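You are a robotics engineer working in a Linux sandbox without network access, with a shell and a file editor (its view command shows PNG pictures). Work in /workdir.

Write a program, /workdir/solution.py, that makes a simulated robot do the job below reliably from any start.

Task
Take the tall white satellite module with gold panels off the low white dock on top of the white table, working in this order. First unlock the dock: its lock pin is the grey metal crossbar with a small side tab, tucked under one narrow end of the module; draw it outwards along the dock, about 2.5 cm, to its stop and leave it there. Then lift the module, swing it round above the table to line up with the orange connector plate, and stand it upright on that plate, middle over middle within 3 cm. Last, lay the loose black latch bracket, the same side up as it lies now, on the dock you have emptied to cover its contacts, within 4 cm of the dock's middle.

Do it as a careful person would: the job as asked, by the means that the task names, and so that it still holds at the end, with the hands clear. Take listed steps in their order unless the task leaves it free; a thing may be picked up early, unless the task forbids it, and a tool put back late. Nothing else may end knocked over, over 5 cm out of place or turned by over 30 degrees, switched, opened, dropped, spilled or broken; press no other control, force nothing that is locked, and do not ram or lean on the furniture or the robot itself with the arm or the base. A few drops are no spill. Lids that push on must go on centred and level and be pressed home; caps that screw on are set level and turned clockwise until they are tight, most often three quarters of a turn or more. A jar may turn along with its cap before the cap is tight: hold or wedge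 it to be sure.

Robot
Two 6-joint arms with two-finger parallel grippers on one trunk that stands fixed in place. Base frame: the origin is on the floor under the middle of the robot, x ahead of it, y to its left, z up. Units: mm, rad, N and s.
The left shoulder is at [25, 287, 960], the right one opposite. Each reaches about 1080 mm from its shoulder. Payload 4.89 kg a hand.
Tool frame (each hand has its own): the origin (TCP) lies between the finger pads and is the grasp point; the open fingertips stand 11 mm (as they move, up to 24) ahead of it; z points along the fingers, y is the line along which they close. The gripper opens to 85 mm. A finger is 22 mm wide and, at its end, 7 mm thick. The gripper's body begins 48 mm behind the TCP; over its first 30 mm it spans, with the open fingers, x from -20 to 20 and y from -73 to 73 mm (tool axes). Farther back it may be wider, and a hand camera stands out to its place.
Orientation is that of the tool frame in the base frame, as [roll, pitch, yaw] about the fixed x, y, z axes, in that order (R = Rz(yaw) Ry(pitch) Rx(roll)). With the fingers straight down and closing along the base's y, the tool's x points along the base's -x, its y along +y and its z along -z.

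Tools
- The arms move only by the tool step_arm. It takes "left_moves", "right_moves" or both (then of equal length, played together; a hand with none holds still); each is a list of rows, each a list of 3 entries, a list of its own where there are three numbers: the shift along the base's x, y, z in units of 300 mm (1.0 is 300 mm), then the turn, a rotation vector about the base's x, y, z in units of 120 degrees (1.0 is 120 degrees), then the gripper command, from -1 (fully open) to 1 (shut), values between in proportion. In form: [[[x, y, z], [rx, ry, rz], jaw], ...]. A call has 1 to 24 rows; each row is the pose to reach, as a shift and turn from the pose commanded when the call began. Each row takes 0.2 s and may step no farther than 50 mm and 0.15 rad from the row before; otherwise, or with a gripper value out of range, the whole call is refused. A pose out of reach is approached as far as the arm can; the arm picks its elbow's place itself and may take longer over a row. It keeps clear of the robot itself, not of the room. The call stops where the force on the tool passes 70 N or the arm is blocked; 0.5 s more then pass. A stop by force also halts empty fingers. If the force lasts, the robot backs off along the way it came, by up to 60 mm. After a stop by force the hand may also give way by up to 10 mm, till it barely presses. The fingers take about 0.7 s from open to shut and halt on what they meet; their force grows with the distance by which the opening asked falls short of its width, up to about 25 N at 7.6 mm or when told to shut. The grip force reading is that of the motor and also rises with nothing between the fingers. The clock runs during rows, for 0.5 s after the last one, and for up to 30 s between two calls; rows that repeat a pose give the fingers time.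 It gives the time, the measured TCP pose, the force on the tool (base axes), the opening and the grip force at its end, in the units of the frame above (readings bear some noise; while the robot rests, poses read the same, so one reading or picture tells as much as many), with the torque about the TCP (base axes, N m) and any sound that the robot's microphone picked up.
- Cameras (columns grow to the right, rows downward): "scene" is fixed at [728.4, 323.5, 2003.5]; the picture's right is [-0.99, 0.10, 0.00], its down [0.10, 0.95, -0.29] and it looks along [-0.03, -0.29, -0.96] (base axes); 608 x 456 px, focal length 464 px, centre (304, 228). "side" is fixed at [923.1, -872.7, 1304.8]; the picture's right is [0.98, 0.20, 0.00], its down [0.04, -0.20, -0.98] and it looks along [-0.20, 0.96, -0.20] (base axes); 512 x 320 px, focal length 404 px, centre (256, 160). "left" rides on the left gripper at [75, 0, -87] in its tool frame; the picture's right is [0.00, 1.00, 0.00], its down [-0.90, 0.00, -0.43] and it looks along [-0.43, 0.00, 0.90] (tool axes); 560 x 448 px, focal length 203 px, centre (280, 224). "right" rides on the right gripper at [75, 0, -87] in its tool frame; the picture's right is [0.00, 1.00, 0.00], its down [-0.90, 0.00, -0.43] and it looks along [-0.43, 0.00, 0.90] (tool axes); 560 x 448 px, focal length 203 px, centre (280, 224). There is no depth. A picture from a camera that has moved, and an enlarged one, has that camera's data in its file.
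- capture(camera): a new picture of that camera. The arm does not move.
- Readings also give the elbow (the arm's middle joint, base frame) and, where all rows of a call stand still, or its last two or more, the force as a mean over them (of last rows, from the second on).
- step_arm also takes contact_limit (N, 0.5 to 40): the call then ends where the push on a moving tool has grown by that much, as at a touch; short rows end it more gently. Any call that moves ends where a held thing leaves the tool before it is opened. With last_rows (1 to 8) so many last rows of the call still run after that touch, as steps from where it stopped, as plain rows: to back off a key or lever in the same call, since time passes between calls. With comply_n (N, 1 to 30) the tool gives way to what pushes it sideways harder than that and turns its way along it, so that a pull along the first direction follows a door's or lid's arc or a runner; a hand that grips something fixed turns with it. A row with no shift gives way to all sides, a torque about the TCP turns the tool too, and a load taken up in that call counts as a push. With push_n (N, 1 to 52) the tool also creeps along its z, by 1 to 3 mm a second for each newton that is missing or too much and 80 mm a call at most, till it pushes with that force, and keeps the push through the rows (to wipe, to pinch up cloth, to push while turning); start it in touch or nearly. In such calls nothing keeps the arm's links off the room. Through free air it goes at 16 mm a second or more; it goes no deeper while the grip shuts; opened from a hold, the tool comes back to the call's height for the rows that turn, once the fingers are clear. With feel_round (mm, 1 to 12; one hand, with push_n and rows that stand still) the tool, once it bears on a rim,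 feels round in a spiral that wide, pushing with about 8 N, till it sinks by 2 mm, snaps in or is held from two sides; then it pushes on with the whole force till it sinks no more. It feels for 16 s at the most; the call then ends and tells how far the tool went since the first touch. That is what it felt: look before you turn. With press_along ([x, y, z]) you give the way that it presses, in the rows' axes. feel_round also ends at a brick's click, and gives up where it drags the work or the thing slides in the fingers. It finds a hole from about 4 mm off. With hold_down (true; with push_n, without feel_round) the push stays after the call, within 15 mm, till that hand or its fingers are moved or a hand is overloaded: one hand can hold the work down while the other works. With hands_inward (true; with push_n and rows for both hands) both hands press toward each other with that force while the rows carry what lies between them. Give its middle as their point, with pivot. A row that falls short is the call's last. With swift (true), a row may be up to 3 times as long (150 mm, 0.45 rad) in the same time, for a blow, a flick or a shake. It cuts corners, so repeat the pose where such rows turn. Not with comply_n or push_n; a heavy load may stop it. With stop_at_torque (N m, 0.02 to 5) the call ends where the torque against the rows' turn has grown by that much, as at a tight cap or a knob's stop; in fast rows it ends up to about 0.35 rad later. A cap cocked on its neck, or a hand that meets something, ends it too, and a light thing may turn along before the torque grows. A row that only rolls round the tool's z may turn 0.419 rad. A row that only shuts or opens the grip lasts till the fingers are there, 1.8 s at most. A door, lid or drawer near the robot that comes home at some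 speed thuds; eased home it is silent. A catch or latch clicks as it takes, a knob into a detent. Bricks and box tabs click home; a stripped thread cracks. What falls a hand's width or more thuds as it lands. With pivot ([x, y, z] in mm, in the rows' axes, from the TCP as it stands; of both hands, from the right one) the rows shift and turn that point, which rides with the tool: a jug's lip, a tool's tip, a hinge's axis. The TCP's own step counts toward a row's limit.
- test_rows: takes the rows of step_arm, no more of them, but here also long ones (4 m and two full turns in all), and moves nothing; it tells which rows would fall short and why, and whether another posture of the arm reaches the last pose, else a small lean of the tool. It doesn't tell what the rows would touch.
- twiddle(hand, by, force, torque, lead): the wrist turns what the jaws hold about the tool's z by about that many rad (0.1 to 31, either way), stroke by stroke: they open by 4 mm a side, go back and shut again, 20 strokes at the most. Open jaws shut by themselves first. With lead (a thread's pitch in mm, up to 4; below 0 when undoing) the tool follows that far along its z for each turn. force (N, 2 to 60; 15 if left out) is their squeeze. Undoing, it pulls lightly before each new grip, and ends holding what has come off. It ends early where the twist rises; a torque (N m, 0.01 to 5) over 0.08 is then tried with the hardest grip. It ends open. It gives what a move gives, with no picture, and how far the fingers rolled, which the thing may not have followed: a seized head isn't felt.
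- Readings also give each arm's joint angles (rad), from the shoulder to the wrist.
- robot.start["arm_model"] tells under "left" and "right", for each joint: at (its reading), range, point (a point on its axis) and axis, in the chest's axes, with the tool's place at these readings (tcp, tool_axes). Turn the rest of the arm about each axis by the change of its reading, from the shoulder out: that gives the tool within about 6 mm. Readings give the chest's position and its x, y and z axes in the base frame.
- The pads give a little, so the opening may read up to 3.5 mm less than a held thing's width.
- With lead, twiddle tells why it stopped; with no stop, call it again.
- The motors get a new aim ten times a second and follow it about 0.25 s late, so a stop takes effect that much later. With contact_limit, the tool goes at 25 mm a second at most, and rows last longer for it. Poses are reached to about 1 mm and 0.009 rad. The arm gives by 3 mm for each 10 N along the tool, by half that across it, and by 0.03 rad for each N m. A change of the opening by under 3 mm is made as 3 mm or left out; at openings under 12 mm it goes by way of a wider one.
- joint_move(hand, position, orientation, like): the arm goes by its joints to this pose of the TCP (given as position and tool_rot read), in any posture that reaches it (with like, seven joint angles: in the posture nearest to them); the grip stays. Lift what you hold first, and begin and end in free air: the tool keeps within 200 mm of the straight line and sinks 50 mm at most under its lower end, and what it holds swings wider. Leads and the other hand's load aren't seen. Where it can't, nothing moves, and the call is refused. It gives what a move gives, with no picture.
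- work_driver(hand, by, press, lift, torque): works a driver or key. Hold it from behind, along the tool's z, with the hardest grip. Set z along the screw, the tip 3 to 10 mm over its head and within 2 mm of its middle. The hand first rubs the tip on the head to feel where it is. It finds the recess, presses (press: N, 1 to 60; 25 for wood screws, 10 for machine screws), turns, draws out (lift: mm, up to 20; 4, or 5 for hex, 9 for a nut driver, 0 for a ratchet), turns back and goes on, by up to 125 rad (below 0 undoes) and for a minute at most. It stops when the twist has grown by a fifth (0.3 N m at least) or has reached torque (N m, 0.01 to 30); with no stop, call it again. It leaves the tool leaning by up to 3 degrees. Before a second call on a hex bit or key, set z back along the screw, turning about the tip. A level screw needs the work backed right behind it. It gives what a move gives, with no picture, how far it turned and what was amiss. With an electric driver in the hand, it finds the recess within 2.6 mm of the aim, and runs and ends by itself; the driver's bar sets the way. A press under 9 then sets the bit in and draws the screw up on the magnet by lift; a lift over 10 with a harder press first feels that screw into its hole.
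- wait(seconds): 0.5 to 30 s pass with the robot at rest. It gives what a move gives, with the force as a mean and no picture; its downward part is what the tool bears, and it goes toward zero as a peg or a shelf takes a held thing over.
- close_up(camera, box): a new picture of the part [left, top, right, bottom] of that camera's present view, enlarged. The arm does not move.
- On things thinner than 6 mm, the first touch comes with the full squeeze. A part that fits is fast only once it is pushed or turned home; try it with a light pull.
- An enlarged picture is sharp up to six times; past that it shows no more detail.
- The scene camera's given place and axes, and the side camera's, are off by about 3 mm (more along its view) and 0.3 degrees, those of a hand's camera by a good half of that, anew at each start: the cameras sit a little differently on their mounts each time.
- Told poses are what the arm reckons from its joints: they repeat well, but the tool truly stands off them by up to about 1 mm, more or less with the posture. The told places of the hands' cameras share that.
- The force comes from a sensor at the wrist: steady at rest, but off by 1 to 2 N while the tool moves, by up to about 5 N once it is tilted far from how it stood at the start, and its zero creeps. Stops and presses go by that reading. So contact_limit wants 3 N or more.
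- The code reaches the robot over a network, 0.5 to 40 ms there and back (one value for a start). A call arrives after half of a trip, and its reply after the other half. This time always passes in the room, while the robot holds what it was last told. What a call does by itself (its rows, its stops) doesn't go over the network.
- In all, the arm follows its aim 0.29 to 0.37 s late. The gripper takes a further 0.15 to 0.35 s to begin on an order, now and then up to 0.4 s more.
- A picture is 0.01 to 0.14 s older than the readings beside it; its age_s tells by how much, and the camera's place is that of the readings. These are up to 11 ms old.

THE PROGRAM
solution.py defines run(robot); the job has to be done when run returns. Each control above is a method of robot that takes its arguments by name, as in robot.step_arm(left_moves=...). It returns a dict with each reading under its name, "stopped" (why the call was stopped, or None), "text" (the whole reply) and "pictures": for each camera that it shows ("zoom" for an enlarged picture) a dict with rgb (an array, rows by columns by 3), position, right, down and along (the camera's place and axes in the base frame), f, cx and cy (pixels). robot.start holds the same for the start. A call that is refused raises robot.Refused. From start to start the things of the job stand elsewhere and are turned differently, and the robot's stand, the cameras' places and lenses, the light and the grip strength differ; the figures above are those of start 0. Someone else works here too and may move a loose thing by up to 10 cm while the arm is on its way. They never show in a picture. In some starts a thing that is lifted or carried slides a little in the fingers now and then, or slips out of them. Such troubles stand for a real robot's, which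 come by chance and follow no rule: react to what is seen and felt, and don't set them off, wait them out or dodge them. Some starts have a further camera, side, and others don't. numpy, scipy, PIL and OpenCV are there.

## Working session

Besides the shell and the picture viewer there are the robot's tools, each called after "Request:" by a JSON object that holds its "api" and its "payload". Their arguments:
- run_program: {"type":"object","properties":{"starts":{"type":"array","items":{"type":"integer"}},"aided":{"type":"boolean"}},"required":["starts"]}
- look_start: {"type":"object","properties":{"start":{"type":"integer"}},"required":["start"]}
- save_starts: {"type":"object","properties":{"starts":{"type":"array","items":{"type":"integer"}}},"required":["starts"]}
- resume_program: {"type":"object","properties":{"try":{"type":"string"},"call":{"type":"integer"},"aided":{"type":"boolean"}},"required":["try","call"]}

Start 0 reads:
clock: 0.0
left_position: [437.9, 182.3, 1253.8]
left_tool_rot: [3.142, 0.0, -3.141]
left_contact_force: [0.0, 0.0, 0.0]
left_torque: [0.0, 0.0, 0.0]
left_opening: 85.3
left_finger_force: 0.1
left_joint angles: [0.257, -0.117, 0.0, 1.393, 1.276, 1.571, 0.257]
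left_elbow: [9.9, 426.2, 1382.0]
right_position: [358.8, -147.7, 1320.3]
right_tool_rot: [3.14, 0.0, -3.14]
right_contact_force: [0.0, 0.0, 0.0]
right_torque: [0.0, 0.0, 0.0]
right_opening: 85.3
right_finger_force: 0.1
right_joint angles: [0.401, -0.155, 0.0, 1.243, 1.087, 1.571, 0.4]
right_elbow: [-2.9, -439.1, 1380.1]
chest position: [-0.1, 0.1, 959.8]
chest axes: [[1.0, 0.0004, 0.0], [-0.0004, 1.0, 0.0], [0.0, 0.0, 1.0]]
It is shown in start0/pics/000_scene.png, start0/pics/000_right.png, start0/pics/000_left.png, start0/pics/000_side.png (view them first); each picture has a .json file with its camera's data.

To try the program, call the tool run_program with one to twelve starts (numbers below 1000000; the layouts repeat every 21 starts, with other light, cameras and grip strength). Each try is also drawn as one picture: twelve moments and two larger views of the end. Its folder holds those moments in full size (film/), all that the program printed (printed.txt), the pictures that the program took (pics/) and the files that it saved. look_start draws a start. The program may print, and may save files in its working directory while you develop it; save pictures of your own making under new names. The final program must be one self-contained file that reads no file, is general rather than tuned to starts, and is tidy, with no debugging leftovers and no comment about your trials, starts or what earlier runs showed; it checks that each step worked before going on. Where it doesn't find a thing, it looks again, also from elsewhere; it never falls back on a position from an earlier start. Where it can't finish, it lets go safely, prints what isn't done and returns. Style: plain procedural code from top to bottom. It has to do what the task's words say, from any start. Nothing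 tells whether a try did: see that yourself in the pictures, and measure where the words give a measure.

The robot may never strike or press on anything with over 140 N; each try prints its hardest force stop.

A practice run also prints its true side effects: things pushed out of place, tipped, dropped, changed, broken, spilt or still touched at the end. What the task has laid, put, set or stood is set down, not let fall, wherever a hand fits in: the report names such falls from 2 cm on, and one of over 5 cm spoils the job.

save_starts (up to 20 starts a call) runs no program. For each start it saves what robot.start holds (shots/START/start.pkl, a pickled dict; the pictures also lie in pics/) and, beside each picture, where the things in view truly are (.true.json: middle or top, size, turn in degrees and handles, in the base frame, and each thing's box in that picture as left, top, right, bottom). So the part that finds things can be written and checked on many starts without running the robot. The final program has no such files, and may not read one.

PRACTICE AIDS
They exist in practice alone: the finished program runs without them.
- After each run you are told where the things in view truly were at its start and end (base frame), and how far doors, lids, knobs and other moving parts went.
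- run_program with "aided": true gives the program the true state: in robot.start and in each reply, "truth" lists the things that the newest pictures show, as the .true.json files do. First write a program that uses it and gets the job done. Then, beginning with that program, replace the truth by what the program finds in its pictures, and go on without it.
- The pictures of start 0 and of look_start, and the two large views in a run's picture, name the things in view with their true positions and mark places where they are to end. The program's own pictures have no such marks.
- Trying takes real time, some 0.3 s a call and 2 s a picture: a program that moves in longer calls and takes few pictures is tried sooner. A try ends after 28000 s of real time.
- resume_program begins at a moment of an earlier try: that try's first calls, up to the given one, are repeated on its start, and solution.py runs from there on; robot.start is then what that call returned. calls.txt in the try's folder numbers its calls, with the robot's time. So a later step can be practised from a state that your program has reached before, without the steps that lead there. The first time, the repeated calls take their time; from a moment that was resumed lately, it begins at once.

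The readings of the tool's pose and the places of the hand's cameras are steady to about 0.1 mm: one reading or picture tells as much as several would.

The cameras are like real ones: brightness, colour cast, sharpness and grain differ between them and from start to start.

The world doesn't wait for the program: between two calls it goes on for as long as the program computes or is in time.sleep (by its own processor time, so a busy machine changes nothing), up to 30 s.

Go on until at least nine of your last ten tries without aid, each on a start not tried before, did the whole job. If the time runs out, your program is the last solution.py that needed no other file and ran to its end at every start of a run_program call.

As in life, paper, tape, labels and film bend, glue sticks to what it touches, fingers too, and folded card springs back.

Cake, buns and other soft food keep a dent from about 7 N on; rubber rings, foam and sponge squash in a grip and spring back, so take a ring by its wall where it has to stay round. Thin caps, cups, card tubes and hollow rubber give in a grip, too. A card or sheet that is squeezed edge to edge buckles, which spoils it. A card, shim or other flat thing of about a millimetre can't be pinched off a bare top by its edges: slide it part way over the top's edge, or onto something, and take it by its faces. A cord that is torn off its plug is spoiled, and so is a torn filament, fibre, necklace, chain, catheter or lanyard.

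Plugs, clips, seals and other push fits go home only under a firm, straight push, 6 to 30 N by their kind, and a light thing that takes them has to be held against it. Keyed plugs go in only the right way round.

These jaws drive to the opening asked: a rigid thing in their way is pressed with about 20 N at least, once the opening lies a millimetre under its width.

```bash
cd /workdir; ls -laR . | head -50; cat start0/pics/*.json; python3 -c "import sys; print(sys.version)"; nproc; free -g
```

```text
.:
total 16
drwxr-xr-x  4 agent agent 4096 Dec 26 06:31 .
drwxr-xr-x 22 root  root  4096 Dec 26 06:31 ..
drwxr-xr-x  2 agent agent 4096 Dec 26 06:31 pics
drwxr-xr-x  3 agent agent 4096 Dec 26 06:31 start0

./pics:
total 8
drwxr-xr-x 2 agent agent 4096 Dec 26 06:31 .
drwxr-xr-x 4 agent agent 4096 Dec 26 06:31 ..

./start0:
total 12
drwxr-xr-x 3 agent agent 4096 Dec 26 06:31 .
drwxr-xr-x 4 agent agent 4096 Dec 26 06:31 ..
drwxr-xr-x 2 agent agent 4096 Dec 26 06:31 pics

./start0/pics:
total 1288
drwxr-xr-x 2 agent agent   4096 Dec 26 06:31 .
drwxr-xr-x 3 agent agent   4096 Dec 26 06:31 ..
-rw-r--r-- 1 agent agent    193 Jan  1  1970 000_left.json
-rw-r--r-- 1 agent agent 353133 Jan  1  1970 000_left.png
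-rw-r--r-- 1 agent agent    192 Jan  1  1970 000_right.json
-rw-r--r-- 1 agent agent 347967 Jan  1  1970 000_right.png
-rw-r--r-- 1 agent agent    195 Jan  1  1970 000_scene.json
-rw-r--r-- 1 agent agent 329602 Jan  1  1970 000_scene.png
-rw-r--r-- 1 agent agent    195 Jan  1  1970 000_side.json
-rw-r--r-- 1 agent agent 254390 Jan  1  1970 000_side.png
{"position": [362.9, 182.0, 1342.1], "right": [0.0009, 1.0, 0.0007], "down": [0.9021, -0.0012, 0.4316], "along": [0.4316, 0.0003, -0.9021], "f": 203.2, "cx": 280.0, "cy": 224.0, "age_s": 0.031}{"position": [284.1, -148.2, 1407.8], "right": [0.0005, 1.0, 0.0017], "down": [0.9019, -0.0012, 0.432], "along": [0.432, 0.0013, -0.9019], "f": 203.2, "cx": 280.0, "cy": 224.0, "age_s": 0.047}{"position": [728.4, 323.5, 2003.5], "right": [-0.9947, 0.103, 0.0], "down": [0.0985, 0.9518, -0.2906], "along": [-0.0299, -0.2891, -0.9568], "f": 464.1, "cx": 304.0, "cy": 228.0, "age_s": 0.095}{"position": [923.1, -872.7, 1304.8], "right": [0.9794, 0.2017, 0.0], "down": [0.0407, -0.1977, -0.9794], "along": [-0.1976, 0.9593, -0.2019], "f": 404.2, "cx": 256.0, "cy": 160.0, "age_s": 0.05}3.13.15 (main, Aug  5 2026, 12:25:43) [GCC 15.3.0]
2
               total        used        free      shared  buff/cache   available
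Mem:               3           0           3           0           0           3
Swap:              0           0           0
```

View /workdir/start0/pics/000_scene.png

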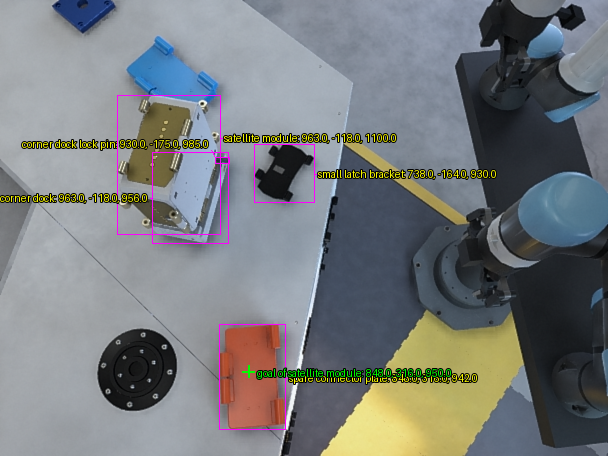

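View /workdir/start0/pics/000_right.png

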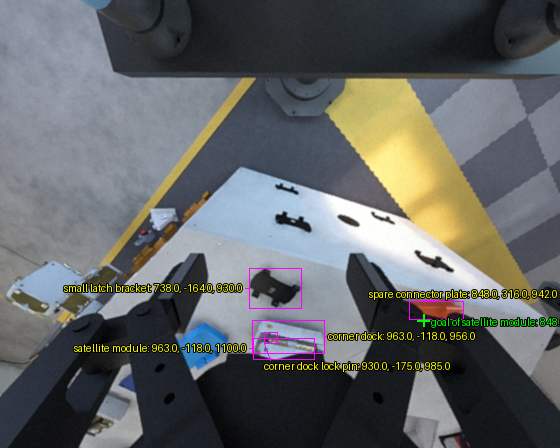

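View /workdir/start0/pics/000_left.png

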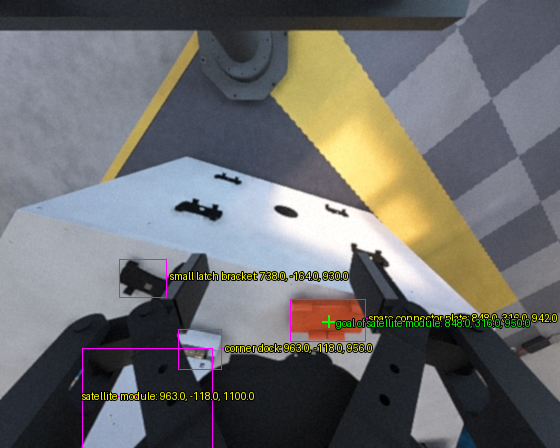

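View /workdir/start0/pics/000_side.png

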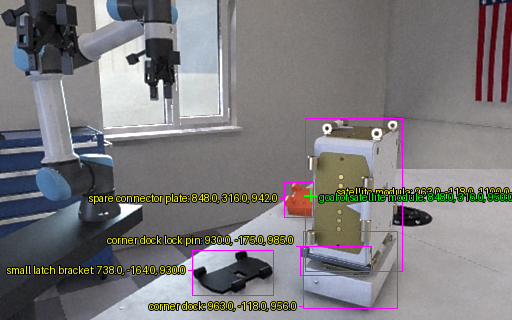

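Request:
{"api": "save_starts", "payload": {"starts": [0,1,2,3,4,5,6,7,8,9,10,11,12,13]}}

```text
shots/0: start.pkl, pics/000_scene.true.json, pics/000_right.true.json, pics/000_left.true.json, pics/000_side.true.json
shots/1: start.pkl, pics/000_scene.true.json, pics/000_right.true.json, pics/000_left.true.json, pics/000_side.true.json
shots/2: start.pkl, pics/000_scene.true.json, pics/000_right.true.json, pics/000_left.true.json, pics/000_side.true.json
shots/3: start.pkl, pics/000_scene.true.json, pics/000_right.true.json, pics/000_left.true.json, pics/000_side.true.json
shots/4: start.pkl, pics/000_scene.true.json, pics/000_right.true.json, pics/000_left.true.json, pics/000_side.true.json
shots/5: start.pkl, pics/000_scene.true.json, pics/000_right.true.json, pics/000_left.true.json, pics/000_side.true.json
shots/6: start.pkl, pics/000_scene.true.json, pics/000_right.true.json, pics/000_left.true.json, pics/000_side.true.json
shots/7: start.pkl, pics/000_scene.true.json, pics/000_right.true.json, pics/000_left.true.json, pics/000_side.true.json
shots/8: start.pkl, pics/000_scene.true.json, pics/000_right.true.json, pics/000_left.true.json, pics/000_side.true.json
shots/9: start.pkl, pics/000_scene.true.json, pics/000_right.true.json, pics/000_left.true.json, pics/000_side.true.json
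shots/10: start.pkl, pics/000_scene.true.json, pics/000_right.true.json, pics/000_left.true.json, pics/000_side.true.json
shots/11: start.pkl, pics/000_scene.true.json, pics/000_right.true.json, pics/000_left.true.json, pics/000_side.true.json
shots/12: start.pkl, pics/000_scene.true.json, pics/000_right.true.json, pics/000_left.true.json, pics/000_side.true.json
shots/13: start.pkl, pics/000_scene.true.json, pics/000_right.true.json, pics/000_left.true.json, pics/000_side.true.json
```

```bash
cd /workdir; cat shots/0/pics/000_scene.true.json; echo; ls shots/*/pics | head -40; python3 -c "
import pickle
s=pickle.load(open('shots/0/start.pkl','rb'))
for k,v in s.items():
    if k=='pictures':
        for c,p in v.items(): print(c,{a:(b if a!='rgb' else b.shape) for a,b in p.items()})
    else: print(k,':',v)
"
```

```text
{"time_s": 0.0, "things": [{"name": "corner dock lock pin", "centre": [930.0, -175.0, 985.0], "handles": [[872.0, -178.0, 992.0]], "moves": "slides", "axis": [0.3, 0.95, 0.0], "now": 26.0, "shut_open": [0.0, 26.0], "box": [215, 157, 229, 163]}, {"name": "satellite module", "centre": [963.0, -118.0, 1100.0], "size": [250.0, 110.0, 250.0], "yaw": -107.0, "tilt": 0, "foot_top_z": [975.0, 1225.0], "box": [117, 95, 220, 234]}, {"name": "spare connector plate", "centre": [848.0, 316.0, 942.0], "size": [208.0, 133.0, 45.0], "yaw": -91.0, "tilt": 0, "foot_top_z": [920.0, 964.0], "box": [219, 324, 285, 429]}, {"name": "small latch bracket", "centre": [738.0, -164.0, 930.0], "size": [148.0, 111.0, 21.0], "yaw": 56.0, "tilt": 0, "foot_top_z": [920.0, 940.0], "box": [254, 144, 314, 202]}, {"name": "corner dock", "centre": [963.0, -118.0, 956.0], "size": [220.0, 124.0, 73.0], "yaw": -107.0, "tilt": 0, "foot_top_z": [920.0, 993.0], "box": [152, 152, 228, 243]}]}
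shots/0/pics:
000_left.json
000_left.png
000_left.true.json
000_right.json
000_right.png
000_right.true.json
000_scene.json
000_scene.png
000_scene.true.json
000_side.json
000_side.png
000_side.true.json

shots/1/pics:
000_left.json
000_left.png
000_left.true.json
000_right.json
000_right.png
000_right.true.json
000_scene.json
000_scene.png
000_scene.true.json
000_side.json
000_side.png
000_side.true.json

shots/10/pics:
000_left.json
000_left.png
000_left.true.json
000_right.json
000_right.png
000_right.true.json
000_scene.json
000_scene.png
000_scene.true.json
000_side.json
000_side.png
stopped : None
text : clock: 0.0
left_position: [437.9, 182.3, 1253.8]
left_tool_rot: [3.142, 0.0, -3.141]
left_contact_force: [0.0, 0.0, 0.0]
left_torque: [0.0, 0.0, 0.0]
left_opening: 85.3
left_finger_force: 0.1
left_joint angles: [0.257, -0.117, 0.0, 1.393, 1.276, 1.571, 0.257]
left_elbow: [9.9, 426.2, 1382.0]
right_position: [358.8, -147.7, 1320.3]
right_tool_rot: [3.14, 0.0, -3.14]
right_contact_force: [0.0, 0.0, 0.0]
right_torque: [0.0, 0.0, 0.0]
right_opening: 85.3
right_finger_force: 0.1
right_joint angles: [0.401, -0.155, 0.0, 1.243, 1.087, 1.571, 0.4]
right_elbow: [-2.9, -439.1, 1380.1]
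chest position: [-0.1, 0.1, 959.8]
chest axes: [[1.0, 0.0004, 0.0], [-0.0004, 1.0, 0.0], [0.0, 0.0, 1.0]]
clock : 0.0
left_position : [437.9, 182.3, 1253.8]
left_tool_rot : [3.142, 0.0, -3.141]
left_contact_force : [0.0, 0.0, 0.0]
left_torque : [0.0, 0.0, 0.0]
left_opening : 85.3
left_finger_force : 0.1
left_joint angles : [0.257, -0.117, 0.0, 1.393, 1.276, 1.571, 0.257]
left_elbow : [9.9, 426.2, 1382.0]
right_position : [358.8, -147.7, 1320.3]
right_tool_rot : [3.14, 0.0, -3.14]
right_contact_force : [0.0, 0.0, 0.0]
right_torque : [0.0, 0.0, 0.0]
right_opening : 85.3
right_finger_force : 0.1
right_joint angles : [0.401, -0.155, 0.0, 1.243, 1.087, 1.571, 0.4]
right_elbow : [-2.9, -439.1, 1380.1]
chest position : [-0.1, 0.1, 959.8]
chest axes : [[1.0, 0.0004, 0.0], [-0.0004, 1.0, 0.0], [0.0, 0.0, 1.0]]
scene {'position': array([ 728.4,  323.5, 2003.5]), 'right': array([-0.9947,  0.103 ,  0.    ]), 'down': array([ 0.0985,  0.9518, -0.2906]), 'along': array([-0.0299, -0.2891, -0.9568]), 'f': 464.1, 'cx': 304.0, 'cy': 228.0, 'age_s': 0.095, 'rgb': (456, 608, 3)}
right {'position': array([ 284.1, -148.2, 1407.8]), 'right': array([5.0e-04, 1.0e+00, 1.7e-03]), 'down': array([ 0.9019, -0.0012,  0.432 ]), 'along': array([ 0.432 ,  0.0013, -0.9019]), 'f': 203.2, 'cx': 280.0, 'cy': 224.0, 'age_s': 0.047, 'rgb': (448, 560, 3)}
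left {'position': array([ 362.9,  182. , 1342.1]), 'right': array([9.e-04, 1.e+00, 7.e-04]), 'down': array([ 0.9021, -0.0012,  0.4316]), 'along': array([ 4.316e-01,  3.000e-04, -9.021e-01]), 'f': 203.2, 'cx': 280.0, 'cy': 224.0, 'age_s': 0.031, 'rgb': (448, 560, 3)}
side {'position': array([ 923.1, -872.7, 1304.8]), 'right': array([0.9794, 0.2017, 0.    ]), 'down': array([ 0.0407, -0.1977, -0.9794]), 'along': array([-0.1976,  0.9593, -0.2019]), 'f': 404.2, 'cx': 256.0, 'cy': 160.0, 'age_s': 0.05, 'rgb': (320, 512, 3)}
arm_model : {'left': {'at': [0.25691, -0.11624, 0.0, 1.39277, 1.27653, 1.5708, 0.25726], 'range': [[-2.96706, 2.96706], [-1.65806, 1.95477], [0.0, 0.0], [0.03491, 2.86234], [-1.15192, 4.76475], [-2.96706, 2.96706], [-3.05433, 3.05433]], 'point': [[60.0, 420.0, 0.0], [24.9, 286.5, 0.0], [24.9, 286.5, 0.0], [10.5, 425.8, 422.1], [373.3, 330.5, 535.9], [341.1, 207.6, 535.9], [437.8, 182.2, 435.9]], 'axis': [[0.0, 0.0, -1.0], [0.2541, 0.9672, 0.0], [0.0, 0.0, 0.0], [0.2541, 0.9672, 0.0], [-0.2541, -0.9672, 0.0], [0.9672, -0.2541, 0.0002], [-0.0002, 0.0001, 1.0]], 'slides': [False, False, False, False, False, False, False], 'tcp': [437.8, 182.2, 293.8], 'tool_axes': [[-1.0, -0.0004, -0.0002], [-0.0004, 1.0, -0.0001], [0.0002, -0.0001, -1.0]]}, 'right': {'at': [0.40055, -0.15568, 0.0, 1.24233, 1.08751, 1.5701, 0.39968], 'range': [[-2.96706, 2.96706], [-1.65806, 1.95477], [0.0, 0.0], [0.03491, 2.86234], [-1.15192, 4.76475], [-2.96706, 2.96706], [-3.05433, 3.05433]], 'point': [[60.0, -420.0, 0.0], [6.2, -292.9, 0.0], [6.2, -292.9, 0.0], [-3.4, -439.2, 419.9], [316.1, -303.9, 602.3], [266.6, -187.0, 602.3], [358.7, -147.9, 502.4]], 'axis': [[0.0, 0.0, 1.0], [-0.39, 0.9208, 0.0], [0.0, 0.0, 0.0], [-0.39, 0.9208, 0.0], [0.39, -0.9208, 0.0], [-0.9208, -0.39, -0.0008],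 [0.0005, 0.0009, -1.0]], 'slides': [False, False, False, False, False, False, False], 'tcp': [358.8, -147.8, 360.3], 'tool_axes': [[-1.0, -0.0009, -0.0005], [-0.0009, 1.0, 0.0009], [0.0005, 0.0009, -1.0]]}}
```

Request:
{"api": "save_starts", "payload": {"starts": [14,15,16,17,18,19,20]}}

```text
shots/14: start.pkl, pics/000_scene.true.json, pics/000_right.true.json, pics/000_left.true.json, pics/000_side.true.json
shots/15: start.pkl, pics/000_scene.true.json, pics/000_right.true.json, pics/000_left.true.json, pics/000_side.true.json
shots/16: start.pkl, pics/000_scene.true.json, pics/000_right.true.json, pics/000_left.true.json, pics/000_side.true.json
shots/17: start.pkl, pics/000_scene.true.json, pics/000_right.true.json, pics/000_left.true.json, pics/000_side.true.json
shots/18: start.pkl, pics/000_scene.true.json, pics/000_right.true.json, pics/000_left.true.json, pics/000_side.true.json
shots/19: start.pkl, pics/000_scene.true.json, pics/000_right.true.json, pics/000_left.true.json, pics/000_side.true.json
shots/20: start.pkl, pics/000_scene.true.json, pics/000_right.true.json, pics/000_left.true.json, pics/000_side.true.json
```

```bash
cd /workdir; cat > summ.py <<'E'
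import json,pickle,sys,glob,os
for i in sorted(int(os.path.basename(p)) for p in glob.glob('shots/*')):
    s=pickle.load(open(f'shots/{i}/start.pkl','rb'))
    T={}
    for f in glob.glob(f'shots/{i}/pics/*.true.json'):
        for t in json.load(open(f))['things']: T[t['name']]=t
    print(i,list(s['pictures']), 'chest',s['chest position'], s['chest axes'][0], 'scene', s['pictures']['scene']['position'],s['pictures']['scene']['along'],s['pictures']['scene']['f'], s['left_position'], s['right_position'])
    for n,t in sorted(T.items()):
        print('    ',n,{k:v for k,v in t.items() if k not in('name','box','moves')})
E
python3 summ.py
```

```text
0 ['scene', 'right', 'left', 'side'] chest [-0.1, 0.1, 959.8] [1.0, 0.0004, 0.0] scene [ 728.4  323.5 2003.5] [-0.0299 -0.2891 -0.9568] 464.1 [437.9, 182.3, 1253.8] [358.8, -147.7, 1320.3]
     corner dock {'centre': [963.0, -118.0, 956.0], 'size': [220.0, 124.0, 73.0], 'yaw': -107.0, 'tilt': 0, 'foot_top_z': [920.0, 993.0]}
     corner dock lock pin {'centre': [930.0, -175.0, 985.0], 'handles': [[872.0, -178.0, 992.0]], 'axis': [0.3, 0.95, 0.0], 'now': 26.0, 'shut_open': [0.0, 26.0]}
     satellite module {'centre': [963.0, -118.0, 1100.0], 'size': [250.0, 110.0, 250.0], 'yaw': -107.0, 'tilt': 0, 'foot_top_z': [975.0, 1225.0]}
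     small latch bracket {'centre': [738.0, -164.0, 930.0], 'size': [148.0, 111.0, 21.0], 'yaw': 56.0, 'tilt': 0, 'foot_top_z': [920.0, 940.0]}
     spare connector plate {'centre': [848.0, 316.0, 942.0], 'size': [208.0, 133.0, 45.0], 'yaw': -91.0, 'tilt': 0, 'foot_top_z': [920.0, 964.0]}
1 ['scene', 'right', 'left', 'side'] chest [-0.0, -0.1, 960.0] [1.0, 0.0, 0.0] scene [ 662.5    3.6 2061.1] [ 0.0902  0.3134 -0.9453] 401.4 [395.3, 262.5, 1278.9] [382.9, -62.9, 1209.4]
     corner dock {'centre': [892.0, 94.0, 956.0], 'size': [220.0, 124.0, 73.0], 'yaw': -107.0, 'tilt': 0, 'foot_top_z': [920.0, 993.0]}
     corner dock lock pin {'centre': [859.0, 36.0, 985.0], 'handles': [[801.0, 34.0, 992.0]], 'axis': [0.3, 0.95, 0.0], 'now': 26.0, 'shut_open': [0.0, 26.0]}
     satellite module {'centre': [892.0, 94.0, 1100.0], 'size': [250.0, 110.0, 250.0], 'yaw': -107.0, 'tilt': 0, 'foot_top_z': [975.0, 1225.0]}
     small latch bracket {'centre': [699.0, 144.0, 930.0], 'size': [148.0, 111.0, 21.0], 'yaw': -107.0, 'tilt': 0, 'foot_top_z': [920.0, 940.0]}
     spare connector plate {'centre': [812.0, 670.0, 942.0], 'size': [208.0, 133.0, 45.0], 'yaw': -78.0, 'tilt': 0, 'foot_top_z': [920.0, 964.0]}
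2 ['scene', 'right', 'left', 'side'] chest [-0.0, -0.1, 960.0] [1.0, 0.0, 0.0] scene [ 714.3  -92.9 2039.4] [-0.1284  0.0956 -0.9871] 303.5 [378.7, 86.1, 1280.2] [376.9, -287.9, 1326.9]
     corner dock {'centre': [892.0, -189.0, 956.0], 'size': [220.0, 124.0, 73.0], 'yaw': -107.0, 'tilt': 0, 'foot_top_z': [920.0, 993.0]}
     corner dock lock pin {'centre': [859.0, -246.0, 985.0], 'handles': [[801.0, -249.0, 992.0]], 'axis': [0.3, 0.95, 0.0], 'now': 26.0, 'shut_open': [0.0, 26.0]}
     satellite module {'centre': [892.0, -189.0, 1100.0], 'size': [250.0, 110.0, 250.0], 'yaw': -107.0, 'tilt': 0, 'foot_top_z': [975.0, 1225.0]}
     small latch bracket {'centre': [634.0, -242.0, 930.0], 'size': [148.0, 111.0, 21.0], 'yaw': -178.0, 'tilt': 0, 'foot_top_z': [920.0, 940.0]}
     spare connector plate {'centre': [779.0, 361.0, 942.0], 'size': [208.0, 133.0, 45.0], 'yaw': -50.0, 'tilt': 0, 'foot_top_z': [920.0, 964.0]}
3 ['scene', 'right', 'left', 'side'] chest [-0.1, -0.0, 959.9] [1.0, 0.0, 0.0] scene [ 941.  -105.5 2029.5] [-0.1678  0.0351 -0.9852] 335.4 [380.9, 75.7, 1288.7] [514.5, -375.9, 1234.0]
     corner dock {'centre': [1034.0, -189.0, 956.0], 'size': [220.0, 124.0, 73.0], 'yaw': -107.0, 'tilt': 0, 'foot_top_z': [920.0, 993.0]}
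     corner dock lock pin {'centre': [1001.0, -246.0, 985.0], 'handles': [[943.0, -249.0, 992.0]], 'axis': [0.3, 0.95, 0.0], 'now': 26.0, 'shut_open': [0.0, 26.0]}
     satellite module {'centre': [1034.0, -189.0, 1100.0], 'size': [250.0, 110.0, 250.0], 'yaw': -107.0, 'tilt': 0, 'foot_top_z': [975.0, 1225.0]}
     small latch bracket {'centre': [832.0, -214.0, 930.0], 'size': [148.0, 111.0, 21.0], 'yaw': -153.0, 'tilt': 0, 'foot_top_z': [920.0, 940.0]}
     spare connector plate {'centre': [967.0, 184.0, 942.0], 'size': [208.0, 133.0, 45.0], 'yaw': -72.0, 'tilt': 0, 'foot_top_z': [920.0, 964.0]}
4 ['scene', 'right', 'left', 'side'] chest [0.0, 0.2, 960.1] [1.0, 0.0004, 0.0] scene [ 638.8  104.9 1982.8] [-0.0071 -0.1834 -0.983 ] 382.2 [381.3, 74.2, 1210.6] [400.4, -254.0, 1284.5]
     corner dock {'centre': [892.0, -189.0, 956.0], 'size': [220.0, 124.0, 73.0], 'yaw': -107.0, 'tilt': 0, 'foot_top_z': [920.0, 993.0]}
     corner dock lock pin {'centre': [860.0, -246.0, 985.0], 'handles': [[802.0, -248.0, 992.0]], 'axis': [0.3, 0.95, 0.0], 'now': 26.0, 'shut_open': [0.0, 26.0]}
     satellite module {'centre': [892.0, -189.0, 1100.0], 'size': [250.0, 110.0, 250.0], 'yaw': -107.0, 'tilt': 0, 'foot_top_z': [975.0, 1225.0]}
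     small latch bracket {'centre': [747.0, -30.0, 930.0], 'size': [148.0, 111.0, 21.0], 'yaw': -180.0, 'tilt': 0, 'foot_top_z': [920.0, 940.0]}
     spare connector plate {'centre': [764.0, 268.0, 942.0], 'size': [208.0, 133.0, 45.0], 'yaw': -32.0, 'tilt': 0, 'foot_top_z': [920.0, 964.0]}
5 ['scene', 'right', 'left', 'side'] chest [-0.2, -0.1, 960.1] [1.0, 0.0, 0.0] scene [ 556.2  111.5 1943.7] [ 0.      0.3553 -0.9348] 558.9 [344.4, 442.2, 1316.9] [383.1, 59.2, 1209.8]
     corner dock {'centre': [815.0, 447.0, 956.0], 'size': [220.0, 124.0, 73.0], 'yaw': -62.0, 'tilt': 0, 'foot_top_z': [920.0, 993.0]}
     corner dock lock pin {'centre': [832.0, 383.0, 985.0], 'handles': [[793.0, 341.0, 992.0]], 'axis': [-0.46, 0.89, 0.0], 'now': 26.0, 'shut_open': [0.0, 26.0]}
     satellite module {'centre': [815.0, 447.0, 1100.0], 'size': [250.0, 110.0, 250.0], 'yaw': -62.0, 'tilt': 0, 'foot_top_z': [975.0, 1225.0]}
     small latch bracket {'centre': [717.0, 267.0, 930.0], 'size': [148.0, 111.0, 21.0], 'yaw': 67.0, 'tilt': 0, 'foot_top_z': [920.0, 940.0]}
     spare connector plate {'centre': [474.0, 581.0, 942.0], 'size': [208.0, 133.0, 45.0], 'yaw': -52.0, 'tilt': 0, 'foot_top_z': [920.0, 964.0]}
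6 ['scene', 'right', 'left', 'side'] chest [0.0, -0.0, 960.0] [1.0, 0.0004, 0.0] scene [ 878.4  -60.9 1997.1] [-0.2439  0.0169 -0.9697] 340.6 [374.3, 102.3, 1272.5] [443.5, -342.8, 1248.4]
     corner dock {'centre': [892.0, -189.0, 956.0], 'size': [220.0, 124.0, 73.0], 'yaw': -107.0, 'tilt': 0, 'foot_top_z': [920.0, 993.0]}
     corner dock lock pin {'centre': [860.0, -246.0, 985.0], 'handles': [[802.0, -248.0, 992.0]], 'axis': [0.3, 0.95, 0.0], 'now': 26.0, 'shut_open': [0.0, 26.0]}
     satellite module {'centre': [892.0, -189.0, 1100.0], 'size': [250.0, 110.0, 250.0], 'yaw': -107.0, 'tilt': 0, 'foot_top_z': [975.0, 1225.0]}
     small latch bracket {'centre': [692.0, -188.0, 930.0], 'size': [148.0, 111.0, 21.0], 'yaw': -34.0, 'tilt': 0, 'foot_top_z': [920.0, 940.0]}
     spare connector plate {'centre': [700.0, 91.0, 942.0], 'size': [208.0, 133.0, 45.0], 'yaw': -30.0, 'tilt': 0, 'foot_top_z': [920.0, 964.0]}
7 ['scene', 'right', 'left', 'side'] chest [-0.1, -0.1, 960.0] [1.0, 0.0004, 0.0] scene [ 960.5  104.  2279.9] [-0.2064 -0.2869 -0.9355] 564.1 [385.6, -41.7, 1253.8] [354.6, -433.9, 1290.2]
     corner dock {'centre': [822.0, -472.0, 956.0], 'size': [220.0, 124.0, 73.0], 'yaw': -107.0, 'tilt': 0, 'foot_top_z': [920.0, 993.0]}
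     corner dock lock pin {'centre': [789.0, -529.0, 985.0], 'handles': [[731.0, -531.0, 992.0]], 'axis': [0.3, 0.95, 0.0], 'now': 26.0, 'shut_open': [0.0, 26.0]}
     satellite module {'centre': [822.0, -472.0, 1100.0], 'size': [250.0, 110.0, 250.0], 'yaw': -107.0, 'tilt': 0, 'foot_top_z': [975.0, 1225.0]}
     small latch bracket {'centre': [632.0, -398.0, 930.0], 'size': [148.0, 111.0, 21.0], 'yaw': -21.0, 'tilt': 0, 'foot_top_z': [920.0, 940.0]}
     spare connector plate {'centre': [813.0, 3.0, 942.0], 'size': [208.0, 133.0, 45.0], 'yaw': -110.0, 'tilt': 0, 'foot_top_z': [920.0, 964.0]}
8 ['scene', 'right', 'left', 'side'] chest [0.1, 0.0, 959.9] [1.0, 0.0, 0.0] scene [ 756.   491.5 1965.4] [-0.1434 -0.295  -0.9447] 484.7 [454.7, 327.0, 1233.2] [387.3, -27.9, 1209.9]
     corner dock {'centre': [915.0, 247.0, 956.0], 'size': [220.0, 124.0, 73.0], 'yaw': -62.0, 'tilt': 0, 'foot_top_z': [920.0, 993.0]}
     corner dock lock pin {'centre': [932.0, 183.0, 985.0], 'handles': [[893.0, 141.0, 992.0]], 'axis': [-0.46, 0.89, 0.0], 'now': 26.0, 'shut_open': [0.0, 26.0]}
     satellite module {'centre': [915.0, 247.0, 1100.0], 'size': [250.0, 110.0, 250.0], 'yaw': -62.0, 'tilt': 0, 'foot_top_z': [975.0, 1225.0]}
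     small latch bracket {'centre': [732.0, 95.0, 930.0], 'size': [148.0, 111.0, 21.0], 'yaw': 163.0, 'tilt': 0, 'foot_top_z': [920.0, 940.0]}
     spare connector plate {'centre': [585.0, 409.0, 942.0], 'size': [208.0, 133.0, 45.0], 'yaw': -67.0, 'tilt': 0, 'foot_top_z': [920.0, 964.0]}
9 ['scene', 'right', 'left', 'side'] chest [0.1, 0.0, 960.1] [1.0, 0.0004, 0.0] scene [ 968.9   34.6 1951.6] [-0.3187 -0.2426 -0.9163] 409.3 [385.9, 33.3, 1239.3] [354.0, -315.6, 1312.5]
     corner dock {'centre': [893.0, -401.0, 956.0], 'size': [220.0, 124.0, 73.0], 'yaw': -107.0, 'tilt': 0, 'foot_top_z': [920.0, 993.0]}
     corner dock lock pin {'centre': [860.0, -458.0, 985.0], 'handles': [[802.0, -460.0, 992.0]], 'axis': [0.3, 0.95, 0.0], 'now': 26.0, 'shut_open': [0.0, 26.0]}
     satellite module {'centre': [893.0, -401.0, 1100.0], 'size': [250.0, 110.0, 250.0], 'yaw': -107.0, 'tilt': 0, 'foot_top_z': [975.0, 1225.0]}
     small latch bracket {'centre': [680.0, -312.0, 930.0], 'size': [148.0, 111.0, 21.0], 'yaw': -23.0, 'tilt': 0, 'foot_top_z': [920.0, 940.0]}
     spare connector plate {'centre': [774.0, 88.0, 942.0], 'size': [208.0, 133.0, 45.0], 'yaw': -81.0, 'tilt': 0, 'foot_top_z': [920.0, 964.0]}
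10 ['scene', 'right', 'left', 'side'] chest [-0.0, -0.0, 960.1] [1.0, 0.0004, 0.0] scene [ 873.5   34.7 2028.2] [-0.147   0.1228 -0.9815] 348.0 [366.1, 128.2, 1262.2] [369.6, -117.4, 1268.6]
     corner dock {'centre': [963.0, -47.0, 956.0], 'size': [220.0, 124.0, 73.0], 'yaw': -107.0, 'tilt': 0, 'foot_top_z': [920.0, 993.0]}
     corner dock lock pin {'centre': [930.0, -105.0, 985.0], 'handles': [[872.0, -107.0, 992.0]], 'axis': [0.3, 0.95, 0.0], 'now': 26.0, 'shut_open': [0.0, 26.0]}
     satellite module {'centre': [963.0, -47.0, 1100.0], 'size': [250.0, 110.0, 250.0], 'yaw': -107.0, 'tilt': 0, 'foot_top_z': [975.0, 1225.0]}
     small latch bracket {'centre': [800.0, 28.0, 930.0], 'size': [148.0, 111.0, 21.0], 'yaw': -154.0, 'tilt': 0, 'foot_top_z': [920.0, 940.0]}
     spare connector plate {'centre': [855.0, 360.0, 942.0], 'size': [208.0, 133.0, 45.0], 'yaw': -119.0, 'tilt': 0, 'foot_top_z': [920.0, 964.0]}
11 ['scene', 'right', 'left', 'side'] chest [0.0, -0.2, 960.0] [1.0, -0.0002, 0.0] scene [ 822.9  113.9 1994.7] [-0.1471  0.0158 -0.989 ] 541.4 [472.8, 301.7, 1261.8] [454.2, -136.5, 1236.0]
     connector plate {'centre': [597.0, -230.0, 942.0], 'size': [225.0, 142.0, 45.0], 'yaw': -92.0, 'tilt': 0, 'foot_top_z': [920.0, 964.0]}
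     corner dock {'centre': [797.0, 35.0, 956.0], 'size': [220.0, 124.0, 73.0], 'yaw': -152.0, 'tilt': 0, 'foot_top_z': [920.0, 993.0]}
     corner dock lock pin {'centre': [733.0, 18.0, 985.0], 'handles': [[691.0, 57.0, 992.0]], 'axis': [0.89, 0.46, 0.0], 'now': 26.0, 'shut_open': [0.0, 26.0]}
     satellite module {'centre': [797.0, 35.0, 1100.0], 'size': [250.0, 110.0, 250.0], 'yaw': -152.0, 'tilt': 0, 'foot_top_z': [975.0, 1225.0]}
     small latch bracket {'centre': [559.0, 158.0, 930.0], 'size': [148.0, 111.0, 21.0], 'yaw': 162.0, 'tilt': 0, 'foot_top_z': [920.0, 940.0]}
     spare connector plate {'centre': [903.0, 341.0, 942.0], 'size': [208.0, 133.0, 45.0], 'yaw': -127.0, 'tilt': 0, 'foot_top_z': [920.0, 964.0]}
12 ['scene', 'right', 'left', 'side'] chest [-0.1, -0.0, 960.0] [1.0, 0.0, 0.0] scene [ 823.1  -65.9 1991.4] [-0.1609 -0.0049 -0.987 ] 368.2 [379.6, 79.9, 1297.9] [372.7, -293.7, 1329.9]
     corner dock {'centre': [892.0, -260.0, 956.0], 'size': [220.0, 124.0, 73.0], 'yaw': -107.0, 'tilt': 0, 'foot_top_z': [920.0, 993.0]}
     corner dock lock pin {'centre': [859.0, -317.0, 985.0], 'handles': [[801.0, -319.0, 992.0]], 'axis': [0.3, 0.95, 0.0], 'now': 26.0, 'shut_open': [0.0, 26.0]}
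     satellite module {'centre': [892.0, -260.0, 1100.0], 'size': [250.0, 110.0, 250.0], 'yaw': -107.0, 'tilt': 0, 'foot_top_z': [975.0, 1225.0]}
     small latch bracket {'centre': [739.0, -189.0, 930.0], 'size': [148.0, 111.0, 21.0], 'yaw': -122.0, 'tilt': 0, 'foot_top_z': [920.0, 940.0]}
     spare connector plate {'centre': [740.0, 139.0, 942.0], 'size': [208.0, 133.0, 45.0], 'yaw': 145.0, 'tilt': 0, 'foot_top_z': [920.0, 965.0]}
13 ['scene', 'right', 'left', 'side'] chest [-0.1, 0.1, 960.1] [1.0, 0.0004, 0.0] scene [ 726.5 -431.3 2054.8] [-0.0226  0.2597 -0.9654] 414.1 [387.8, -13.7, 1241.7] [276.1, -385.8, 1276.4]
     corner dock {'centre': [822.0, -472.0, 956.0], 'size': [220.0, 124.0, 73.0], 'yaw': -107.0, 'tilt': 0, 'foot_top_z': [920.0, 993.0]}
     corner dock lock pin {'centre': [789.0, -529.0, 985.0], 'handles': [[731.0, -531.0, 992.0]], 'axis': [0.3, 0.95, 0.0], 'now': 26.0, 'shut_open': [0.0, 26.0]}
     satellite module {'centre': [822.0, -472.0, 1100.0], 'size': [250.0, 110.0, 250.0], 'yaw': -107.0, 'tilt': 0, 'foot_top_z': [975.0, 1225.0]}
     small latch bracket {'centre': [653.0, -285.0, 930.0], 'size': [148.0, 111.0, 21.0], 'yaw': 127.0, 'tilt': 0, 'foot_top_z': [920.0, 940.0]}
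     spare connector plate {'centre': [870.0, 78.0, 942.0], 'size': [208.0, 133.0, 45.0], 'yaw': -178.0, 'tilt': 0, 'foot_top_z': [920.0, 964.0]}
14 ['scene', 'right', 'left', 'side'] chest [0.1, -0.0, 960.0] [1.0, 0.0, 0.0] scene [ 555.8 -557.2 1969.5] [ 0.2164  0.2672 -0.939 ] 400.9 [388.0, -3.4, 1209.7] [347.4, -440.1, 1324.0]
     corner dock {'centre': [892.0, -543.0, 956.0], 'size': [220.0, 124.0, 73.0], 'yaw': -107.0, 'tilt': 0, 'foot_top_z': [920.0, 993.0]}
     corner dock lock pin {'centre': [859.0, -600.0, 985.0], 'handles': [[801.0, -602.0, 992.0]], 'axis': [0.3, 0.95, 0.0], 'now': 26.0, 'shut_open': [0.0, 26.0]}
     satellite module {'centre': [892.0, -543.0, 1100.0], 'size': [250.0, 110.0, 250.0], 'yaw': -107.0, 'tilt': 0, 'foot_top_z': [975.0, 1225.0]}
     small latch bracket {'centre': [682.0, -434.0, 930.0], 'size': [148.0, 111.0, 21.0], 'yaw': 136.0, 'tilt': 0, 'foot_top_z': [920.0, 940.0]}
     spare connector plate {'centre': [853.0, -1.0, 942.0], 'size': [208.0, 133.0, 45.0], 'yaw': 137.0, 'tilt': 0, 'foot_top_z': [920.0, 964.0]}
15 ['scene', 'right', 'left', 'side'] chest [0.0, -0.2, 959.9] [1.0, 0.0, 0.0] scene [ 914.9  344.7 2045.2] [-0.132  -0.3128 -0.9406] 395.3 [363.0, 137.6, 1303.0] [331.6, -201.0, 1306.0]
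     corner dock {'centre': [1034.0, -189.0, 956.0], 'size': [220.0, 124.0, 73.0], 'yaw': -107.0, 'tilt': 0, 'foot_top_z': [920.0, 993.0]}
     corner dock lock pin {'centre': [1001.0, -246.0, 985.0], 'handles': [[943.0, -249.0, 992.0]], 'axis': [0.3, 0.95, 0.0], 'now': 26.0, 'shut_open': [0.0, 26.0]}
     satellite module {'centre': [1034.0, -189.0, 1100.0], 'size': [250.0, 110.0, 250.0], 'yaw': -107.0, 'tilt': 0, 'foot_top_z': [975.0, 1225.0]}
     small latch bracket {'centre': [812.0, -115.0, 930.0], 'size': [148.0, 111.0, 21.0], 'yaw': 178.0, 'tilt': 0, 'foot_top_z': [920.0, 940.0]}
     spare connector plate {'centre': [942.0, 349.0, 942.0], 'size': [208.0, 133.0, 45.0], 'yaw': 40.0, 'tilt': 0, 'foot_top_z': [920.0, 964.0]}
16 ['scene', 'right', 'left', 'side'] chest [0.0, 0.0, 960.1] [1.0, 0.0004, 0.0] scene [ 532.5  -72.7 1999.4] [ 0.223   0.0721 -0.9722] 557.2 [464.1, 97.9, 1209.8] [332.6, -200.2, 1310.0]
     corner dock {'centre': [893.0, -259.0, 956.0], 'size': [220.0, 124.0, 73.0], 'yaw': -107.0, 'tilt': 0, 'foot_top_z': [920.0, 993.0]}
     corner dock lock pin {'centre': [860.0, -317.0, 985.0], 'handles': [[802.0, -319.0, 992.0]], 'axis': [0.3, 0.95, 0.0], 'now': 26.0, 'shut_open': [0.0, 26.0]}
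     satellite module {'centre': [893.0, -259.0, 1100.0], 'size': [250.0, 110.0, 250.0], 'yaw': -107.0, 'tilt': 0, 'foot_top_z': [975.0, 1225.0]}
     small latch bracket {'centre': [767.0, -157.0, 930.0], 'size': [148.0, 111.0, 21.0], 'yaw': 16.0, 'tilt': 0, 'foot_top_z': [920.0, 940.0]}
     spare connector plate {'centre': [752.0, 192.0, 942.0], 'size': [208.0, 133.0, 45.0], 'yaw': -171.0, 'tilt': 0, 'foot_top_z': [920.0, 964.0]}
17 ['scene', 'right', 'left', 'side'] chest [-0.1, 0.1, 960.1] [1.0, 0.0004, 0.0] scene [ 937.3  188.  1956.4] [-0.2477 -0.295  -0.9228] 460.8 [387.9, 6.4, 1210.1] [463.8, -314.9, 1239.1]
     corner dock {'centre': [893.0, -330.0, 956.0], 'size': [220.0, 124.0, 73.0], 'yaw': -107.0, 'tilt': 0, 'foot_top_z': [920.0, 993.0]}
     corner dock lock pin {'centre': [860.0, -388.0, 985.0], 'handles': [[802.0, -390.0, 992.0]], 'axis': [0.3, 0.95, 0.0], 'now': 26.0, 'shut_open': [0.0, 26.0]}
     satellite module {'centre': [893.0, -330.0, 1100.0], 'size': [250.0, 110.0, 250.0], 'yaw': -107.0, 'tilt': 0, 'foot_top_z': [975.0, 1225.0]}
     small latch bracket {'centre': [748.0, -227.0, 930.0], 'size': [148.0, 111.0, 21.0], 'yaw': 84.0, 'tilt': 0, 'foot_top_z': [920.0, 940.0]}
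     spare connector plate {'centre': [778.0, 210.0, 942.0], 'size': [208.0, 133.0, 45.0], 'yaw': -43.0, 'tilt': 0, 'foot_top_z': [920.0, 964.0]}
18 ['scene', 'right', 'left', 'side'] chest [0.2, 0.1, 959.9] [1.0, 0.0, 0.0] scene [ 916.   632.3 2281.1] [-0.2027 -0.2927 -0.9345] 570.9 [467.2, 308.9, 1259.4] [386.7, -40.2, 1210.0]
     corner dock {'centre': [822.0, 164.0, 956.0], 'size': [220.0, 124.0, 73.0], 'yaw': -107.0, 'tilt': 0, 'foot_top_z': [920.0, 993.0]}
     corner dock lock pin {'centre': [789.0, 107.0, 985.0], 'handles': [[731.0, 105.0, 992.0]], 'axis': [0.3, 0.95, 0.0], 'now': 26.0, 'shut_open': [0.0, 26.0]}
     satellite module {'centre': [822.0, 164.0, 1100.0], 'size': [250.0, 110.0, 250.0], 'yaw': -107.0, 'tilt': 0, 'foot_top_z': [975.0, 1225.0]}
     small latch bracket {'centre': [554.0, 110.0, 930.0], 'size': [148.0, 111.0, 21.0], 'yaw': 5.0, 'tilt': 0, 'foot_top_z': [920.0, 940.0]}
     spare connector plate {'centre': [695.0, 575.0, 942.0], 'size': [208.0, 133.0, 45.0], 'yaw': -154.0, 'tilt': 0, 'foot_top_z': [920.0, 964.0]}
19 ['scene', 'right', 'left', 'side'] chest [-0.2, -0.1, 960.0] [1.0, 0.0, 0.0] scene [ 8.0490e+02 -1.5000e+00  2.0216e+03] [-0.0801  0.3277 -0.9414] 525.4 [484.5, 282.6, 1238.2] [380.3, -79.5, 1249.2]
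     corner dock {'centre': [892.0, 94.0, 956.0], 'size': [220.0, 124.0, 73.0], 'yaw': -107.0, 'tilt': 0, 'foot_top_z': [920.0, 993.0]}
     corner dock lock pin {'centre': [859.0, 36.0, 985.0], 'handles': [[801.0, 34.0, 992.0]], 'axis': [0.3, 0.95, 0.0], 'now': 26.0, 'shut_open': [0.0, 26.0]}
     satellite module {'centre': [892.0, 94.0, 1100.0], 'size': [250.0, 110.0, 250.0], 'yaw': -107.0, 'tilt': 0, 'foot_top_z': [975.0, 1225.0]}
     small latch bracket {'centre': [783.0, 227.0, 930.0], 'size': [148.0, 111.0, 21.0], 'yaw': 93.0, 'tilt': 0, 'foot_top_z': [920.0, 940.0]}
     spare connector plate {'centre': [757.0, 552.0, 942.0], 'size': [208.0, 133.0, 45.0], 'yaw': -157.0, 'tilt': 0, 'foot_top_z': [920.0, 964.0]}
20 ['scene', 'right', 'left', 'side'] chest [-0.1, 0.1, 959.9] [1.0, 0.0004, 0.0] scene [ 840.8  -82.2 2076.4] [-0.1354  0.1057 -0.9851] 392.2 [362.2, 139.7, 1265.7] [464.7, -313.7, 1264.0]
     corner dock {'centre': [892.0, -189.0, 956.0], 'size': [220.0, 124.0, 73.0], 'yaw': -107.0, 'tilt': 0, 'foot_top_z': [920.0, 993.0]}
     corner dock lock pin {'centre': [860.0, -246.0, 985.0], 'handles': [[802.0, -248.0, 992.0]], 'axis': [0.3, 0.95, 0.0], 'now': 26.0, 'shut_open': [0.0, 26.0]}
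     satellite module {'centre': [892.0, -189.0, 1100.0], 'size': [250.0, 110.0, 250.0], 'yaw': -107.0, 'tilt': 0, 'foot_top_z': [975.0, 1225.0]}
     small latch bracket {'centre': [740.0, -174.0, 930.0], 'size': [148.0, 111.0, 21.0], 'yaw': 110.0, 'tilt': 0, 'foot_top_z': [920.0, 940.0]}
     spare connector plate {'centre': [901.0, 403.0, 942.0], 'size': [208.0, 133.0, 45.0], 'yaw': 103.0, 'tilt': 0, 'foot_top_z': [920.0, 964.0]}
```

```bash
cd /workdir; mkdir -p v; cat > mont.py <<'E'
import pickle,numpy as np,cv2,sys
from PIL import Image
def load(i): return pickle.load(open(f'shots/{i}/start.pkl','rb'))
for k,(a,b) in enumerate([(0,6),(6,12),(12,18),(18,21)]):
    ims=[]
    for i in range(a,b):
        im=load(i)['pictures']['scene']['rgb'].copy()
        im=cv2.resize(im,(608,456))
        cv2.putText(im,str(i),(10,30),0,1,(255,0,0),2)
        ims.append(im)
    while len(ims)<6: ims.append(np.zeros_like(ims[0]))
    Image.fromarray(np.vstack([np.hstack(ims[:3]),np.hstack(ims[3:])])).save(f'v/scene{k}.png')
print([load(i)['pictures']['scene']['rgb'].shape for i in range(21)])
E
python3 mont.py
```

```text
[(456, 608, 3), (456, 608, 3), (456, 608, 3), (456, 608, 3), (456, 608, 3), (456, 608, 3), (456, 608, 3), (456, 608, 3), (456, 608, 3), (456, 608, 3), (456, 608, 3), (456, 608, 3), (456, 608, 3), (456, 608, 3), (456, 608, 3), (456, 608, 3), (456, 608, 3), (456, 608, 3), (456, 608, 3), (456, 608, 3), (456, 608, 3)]
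```

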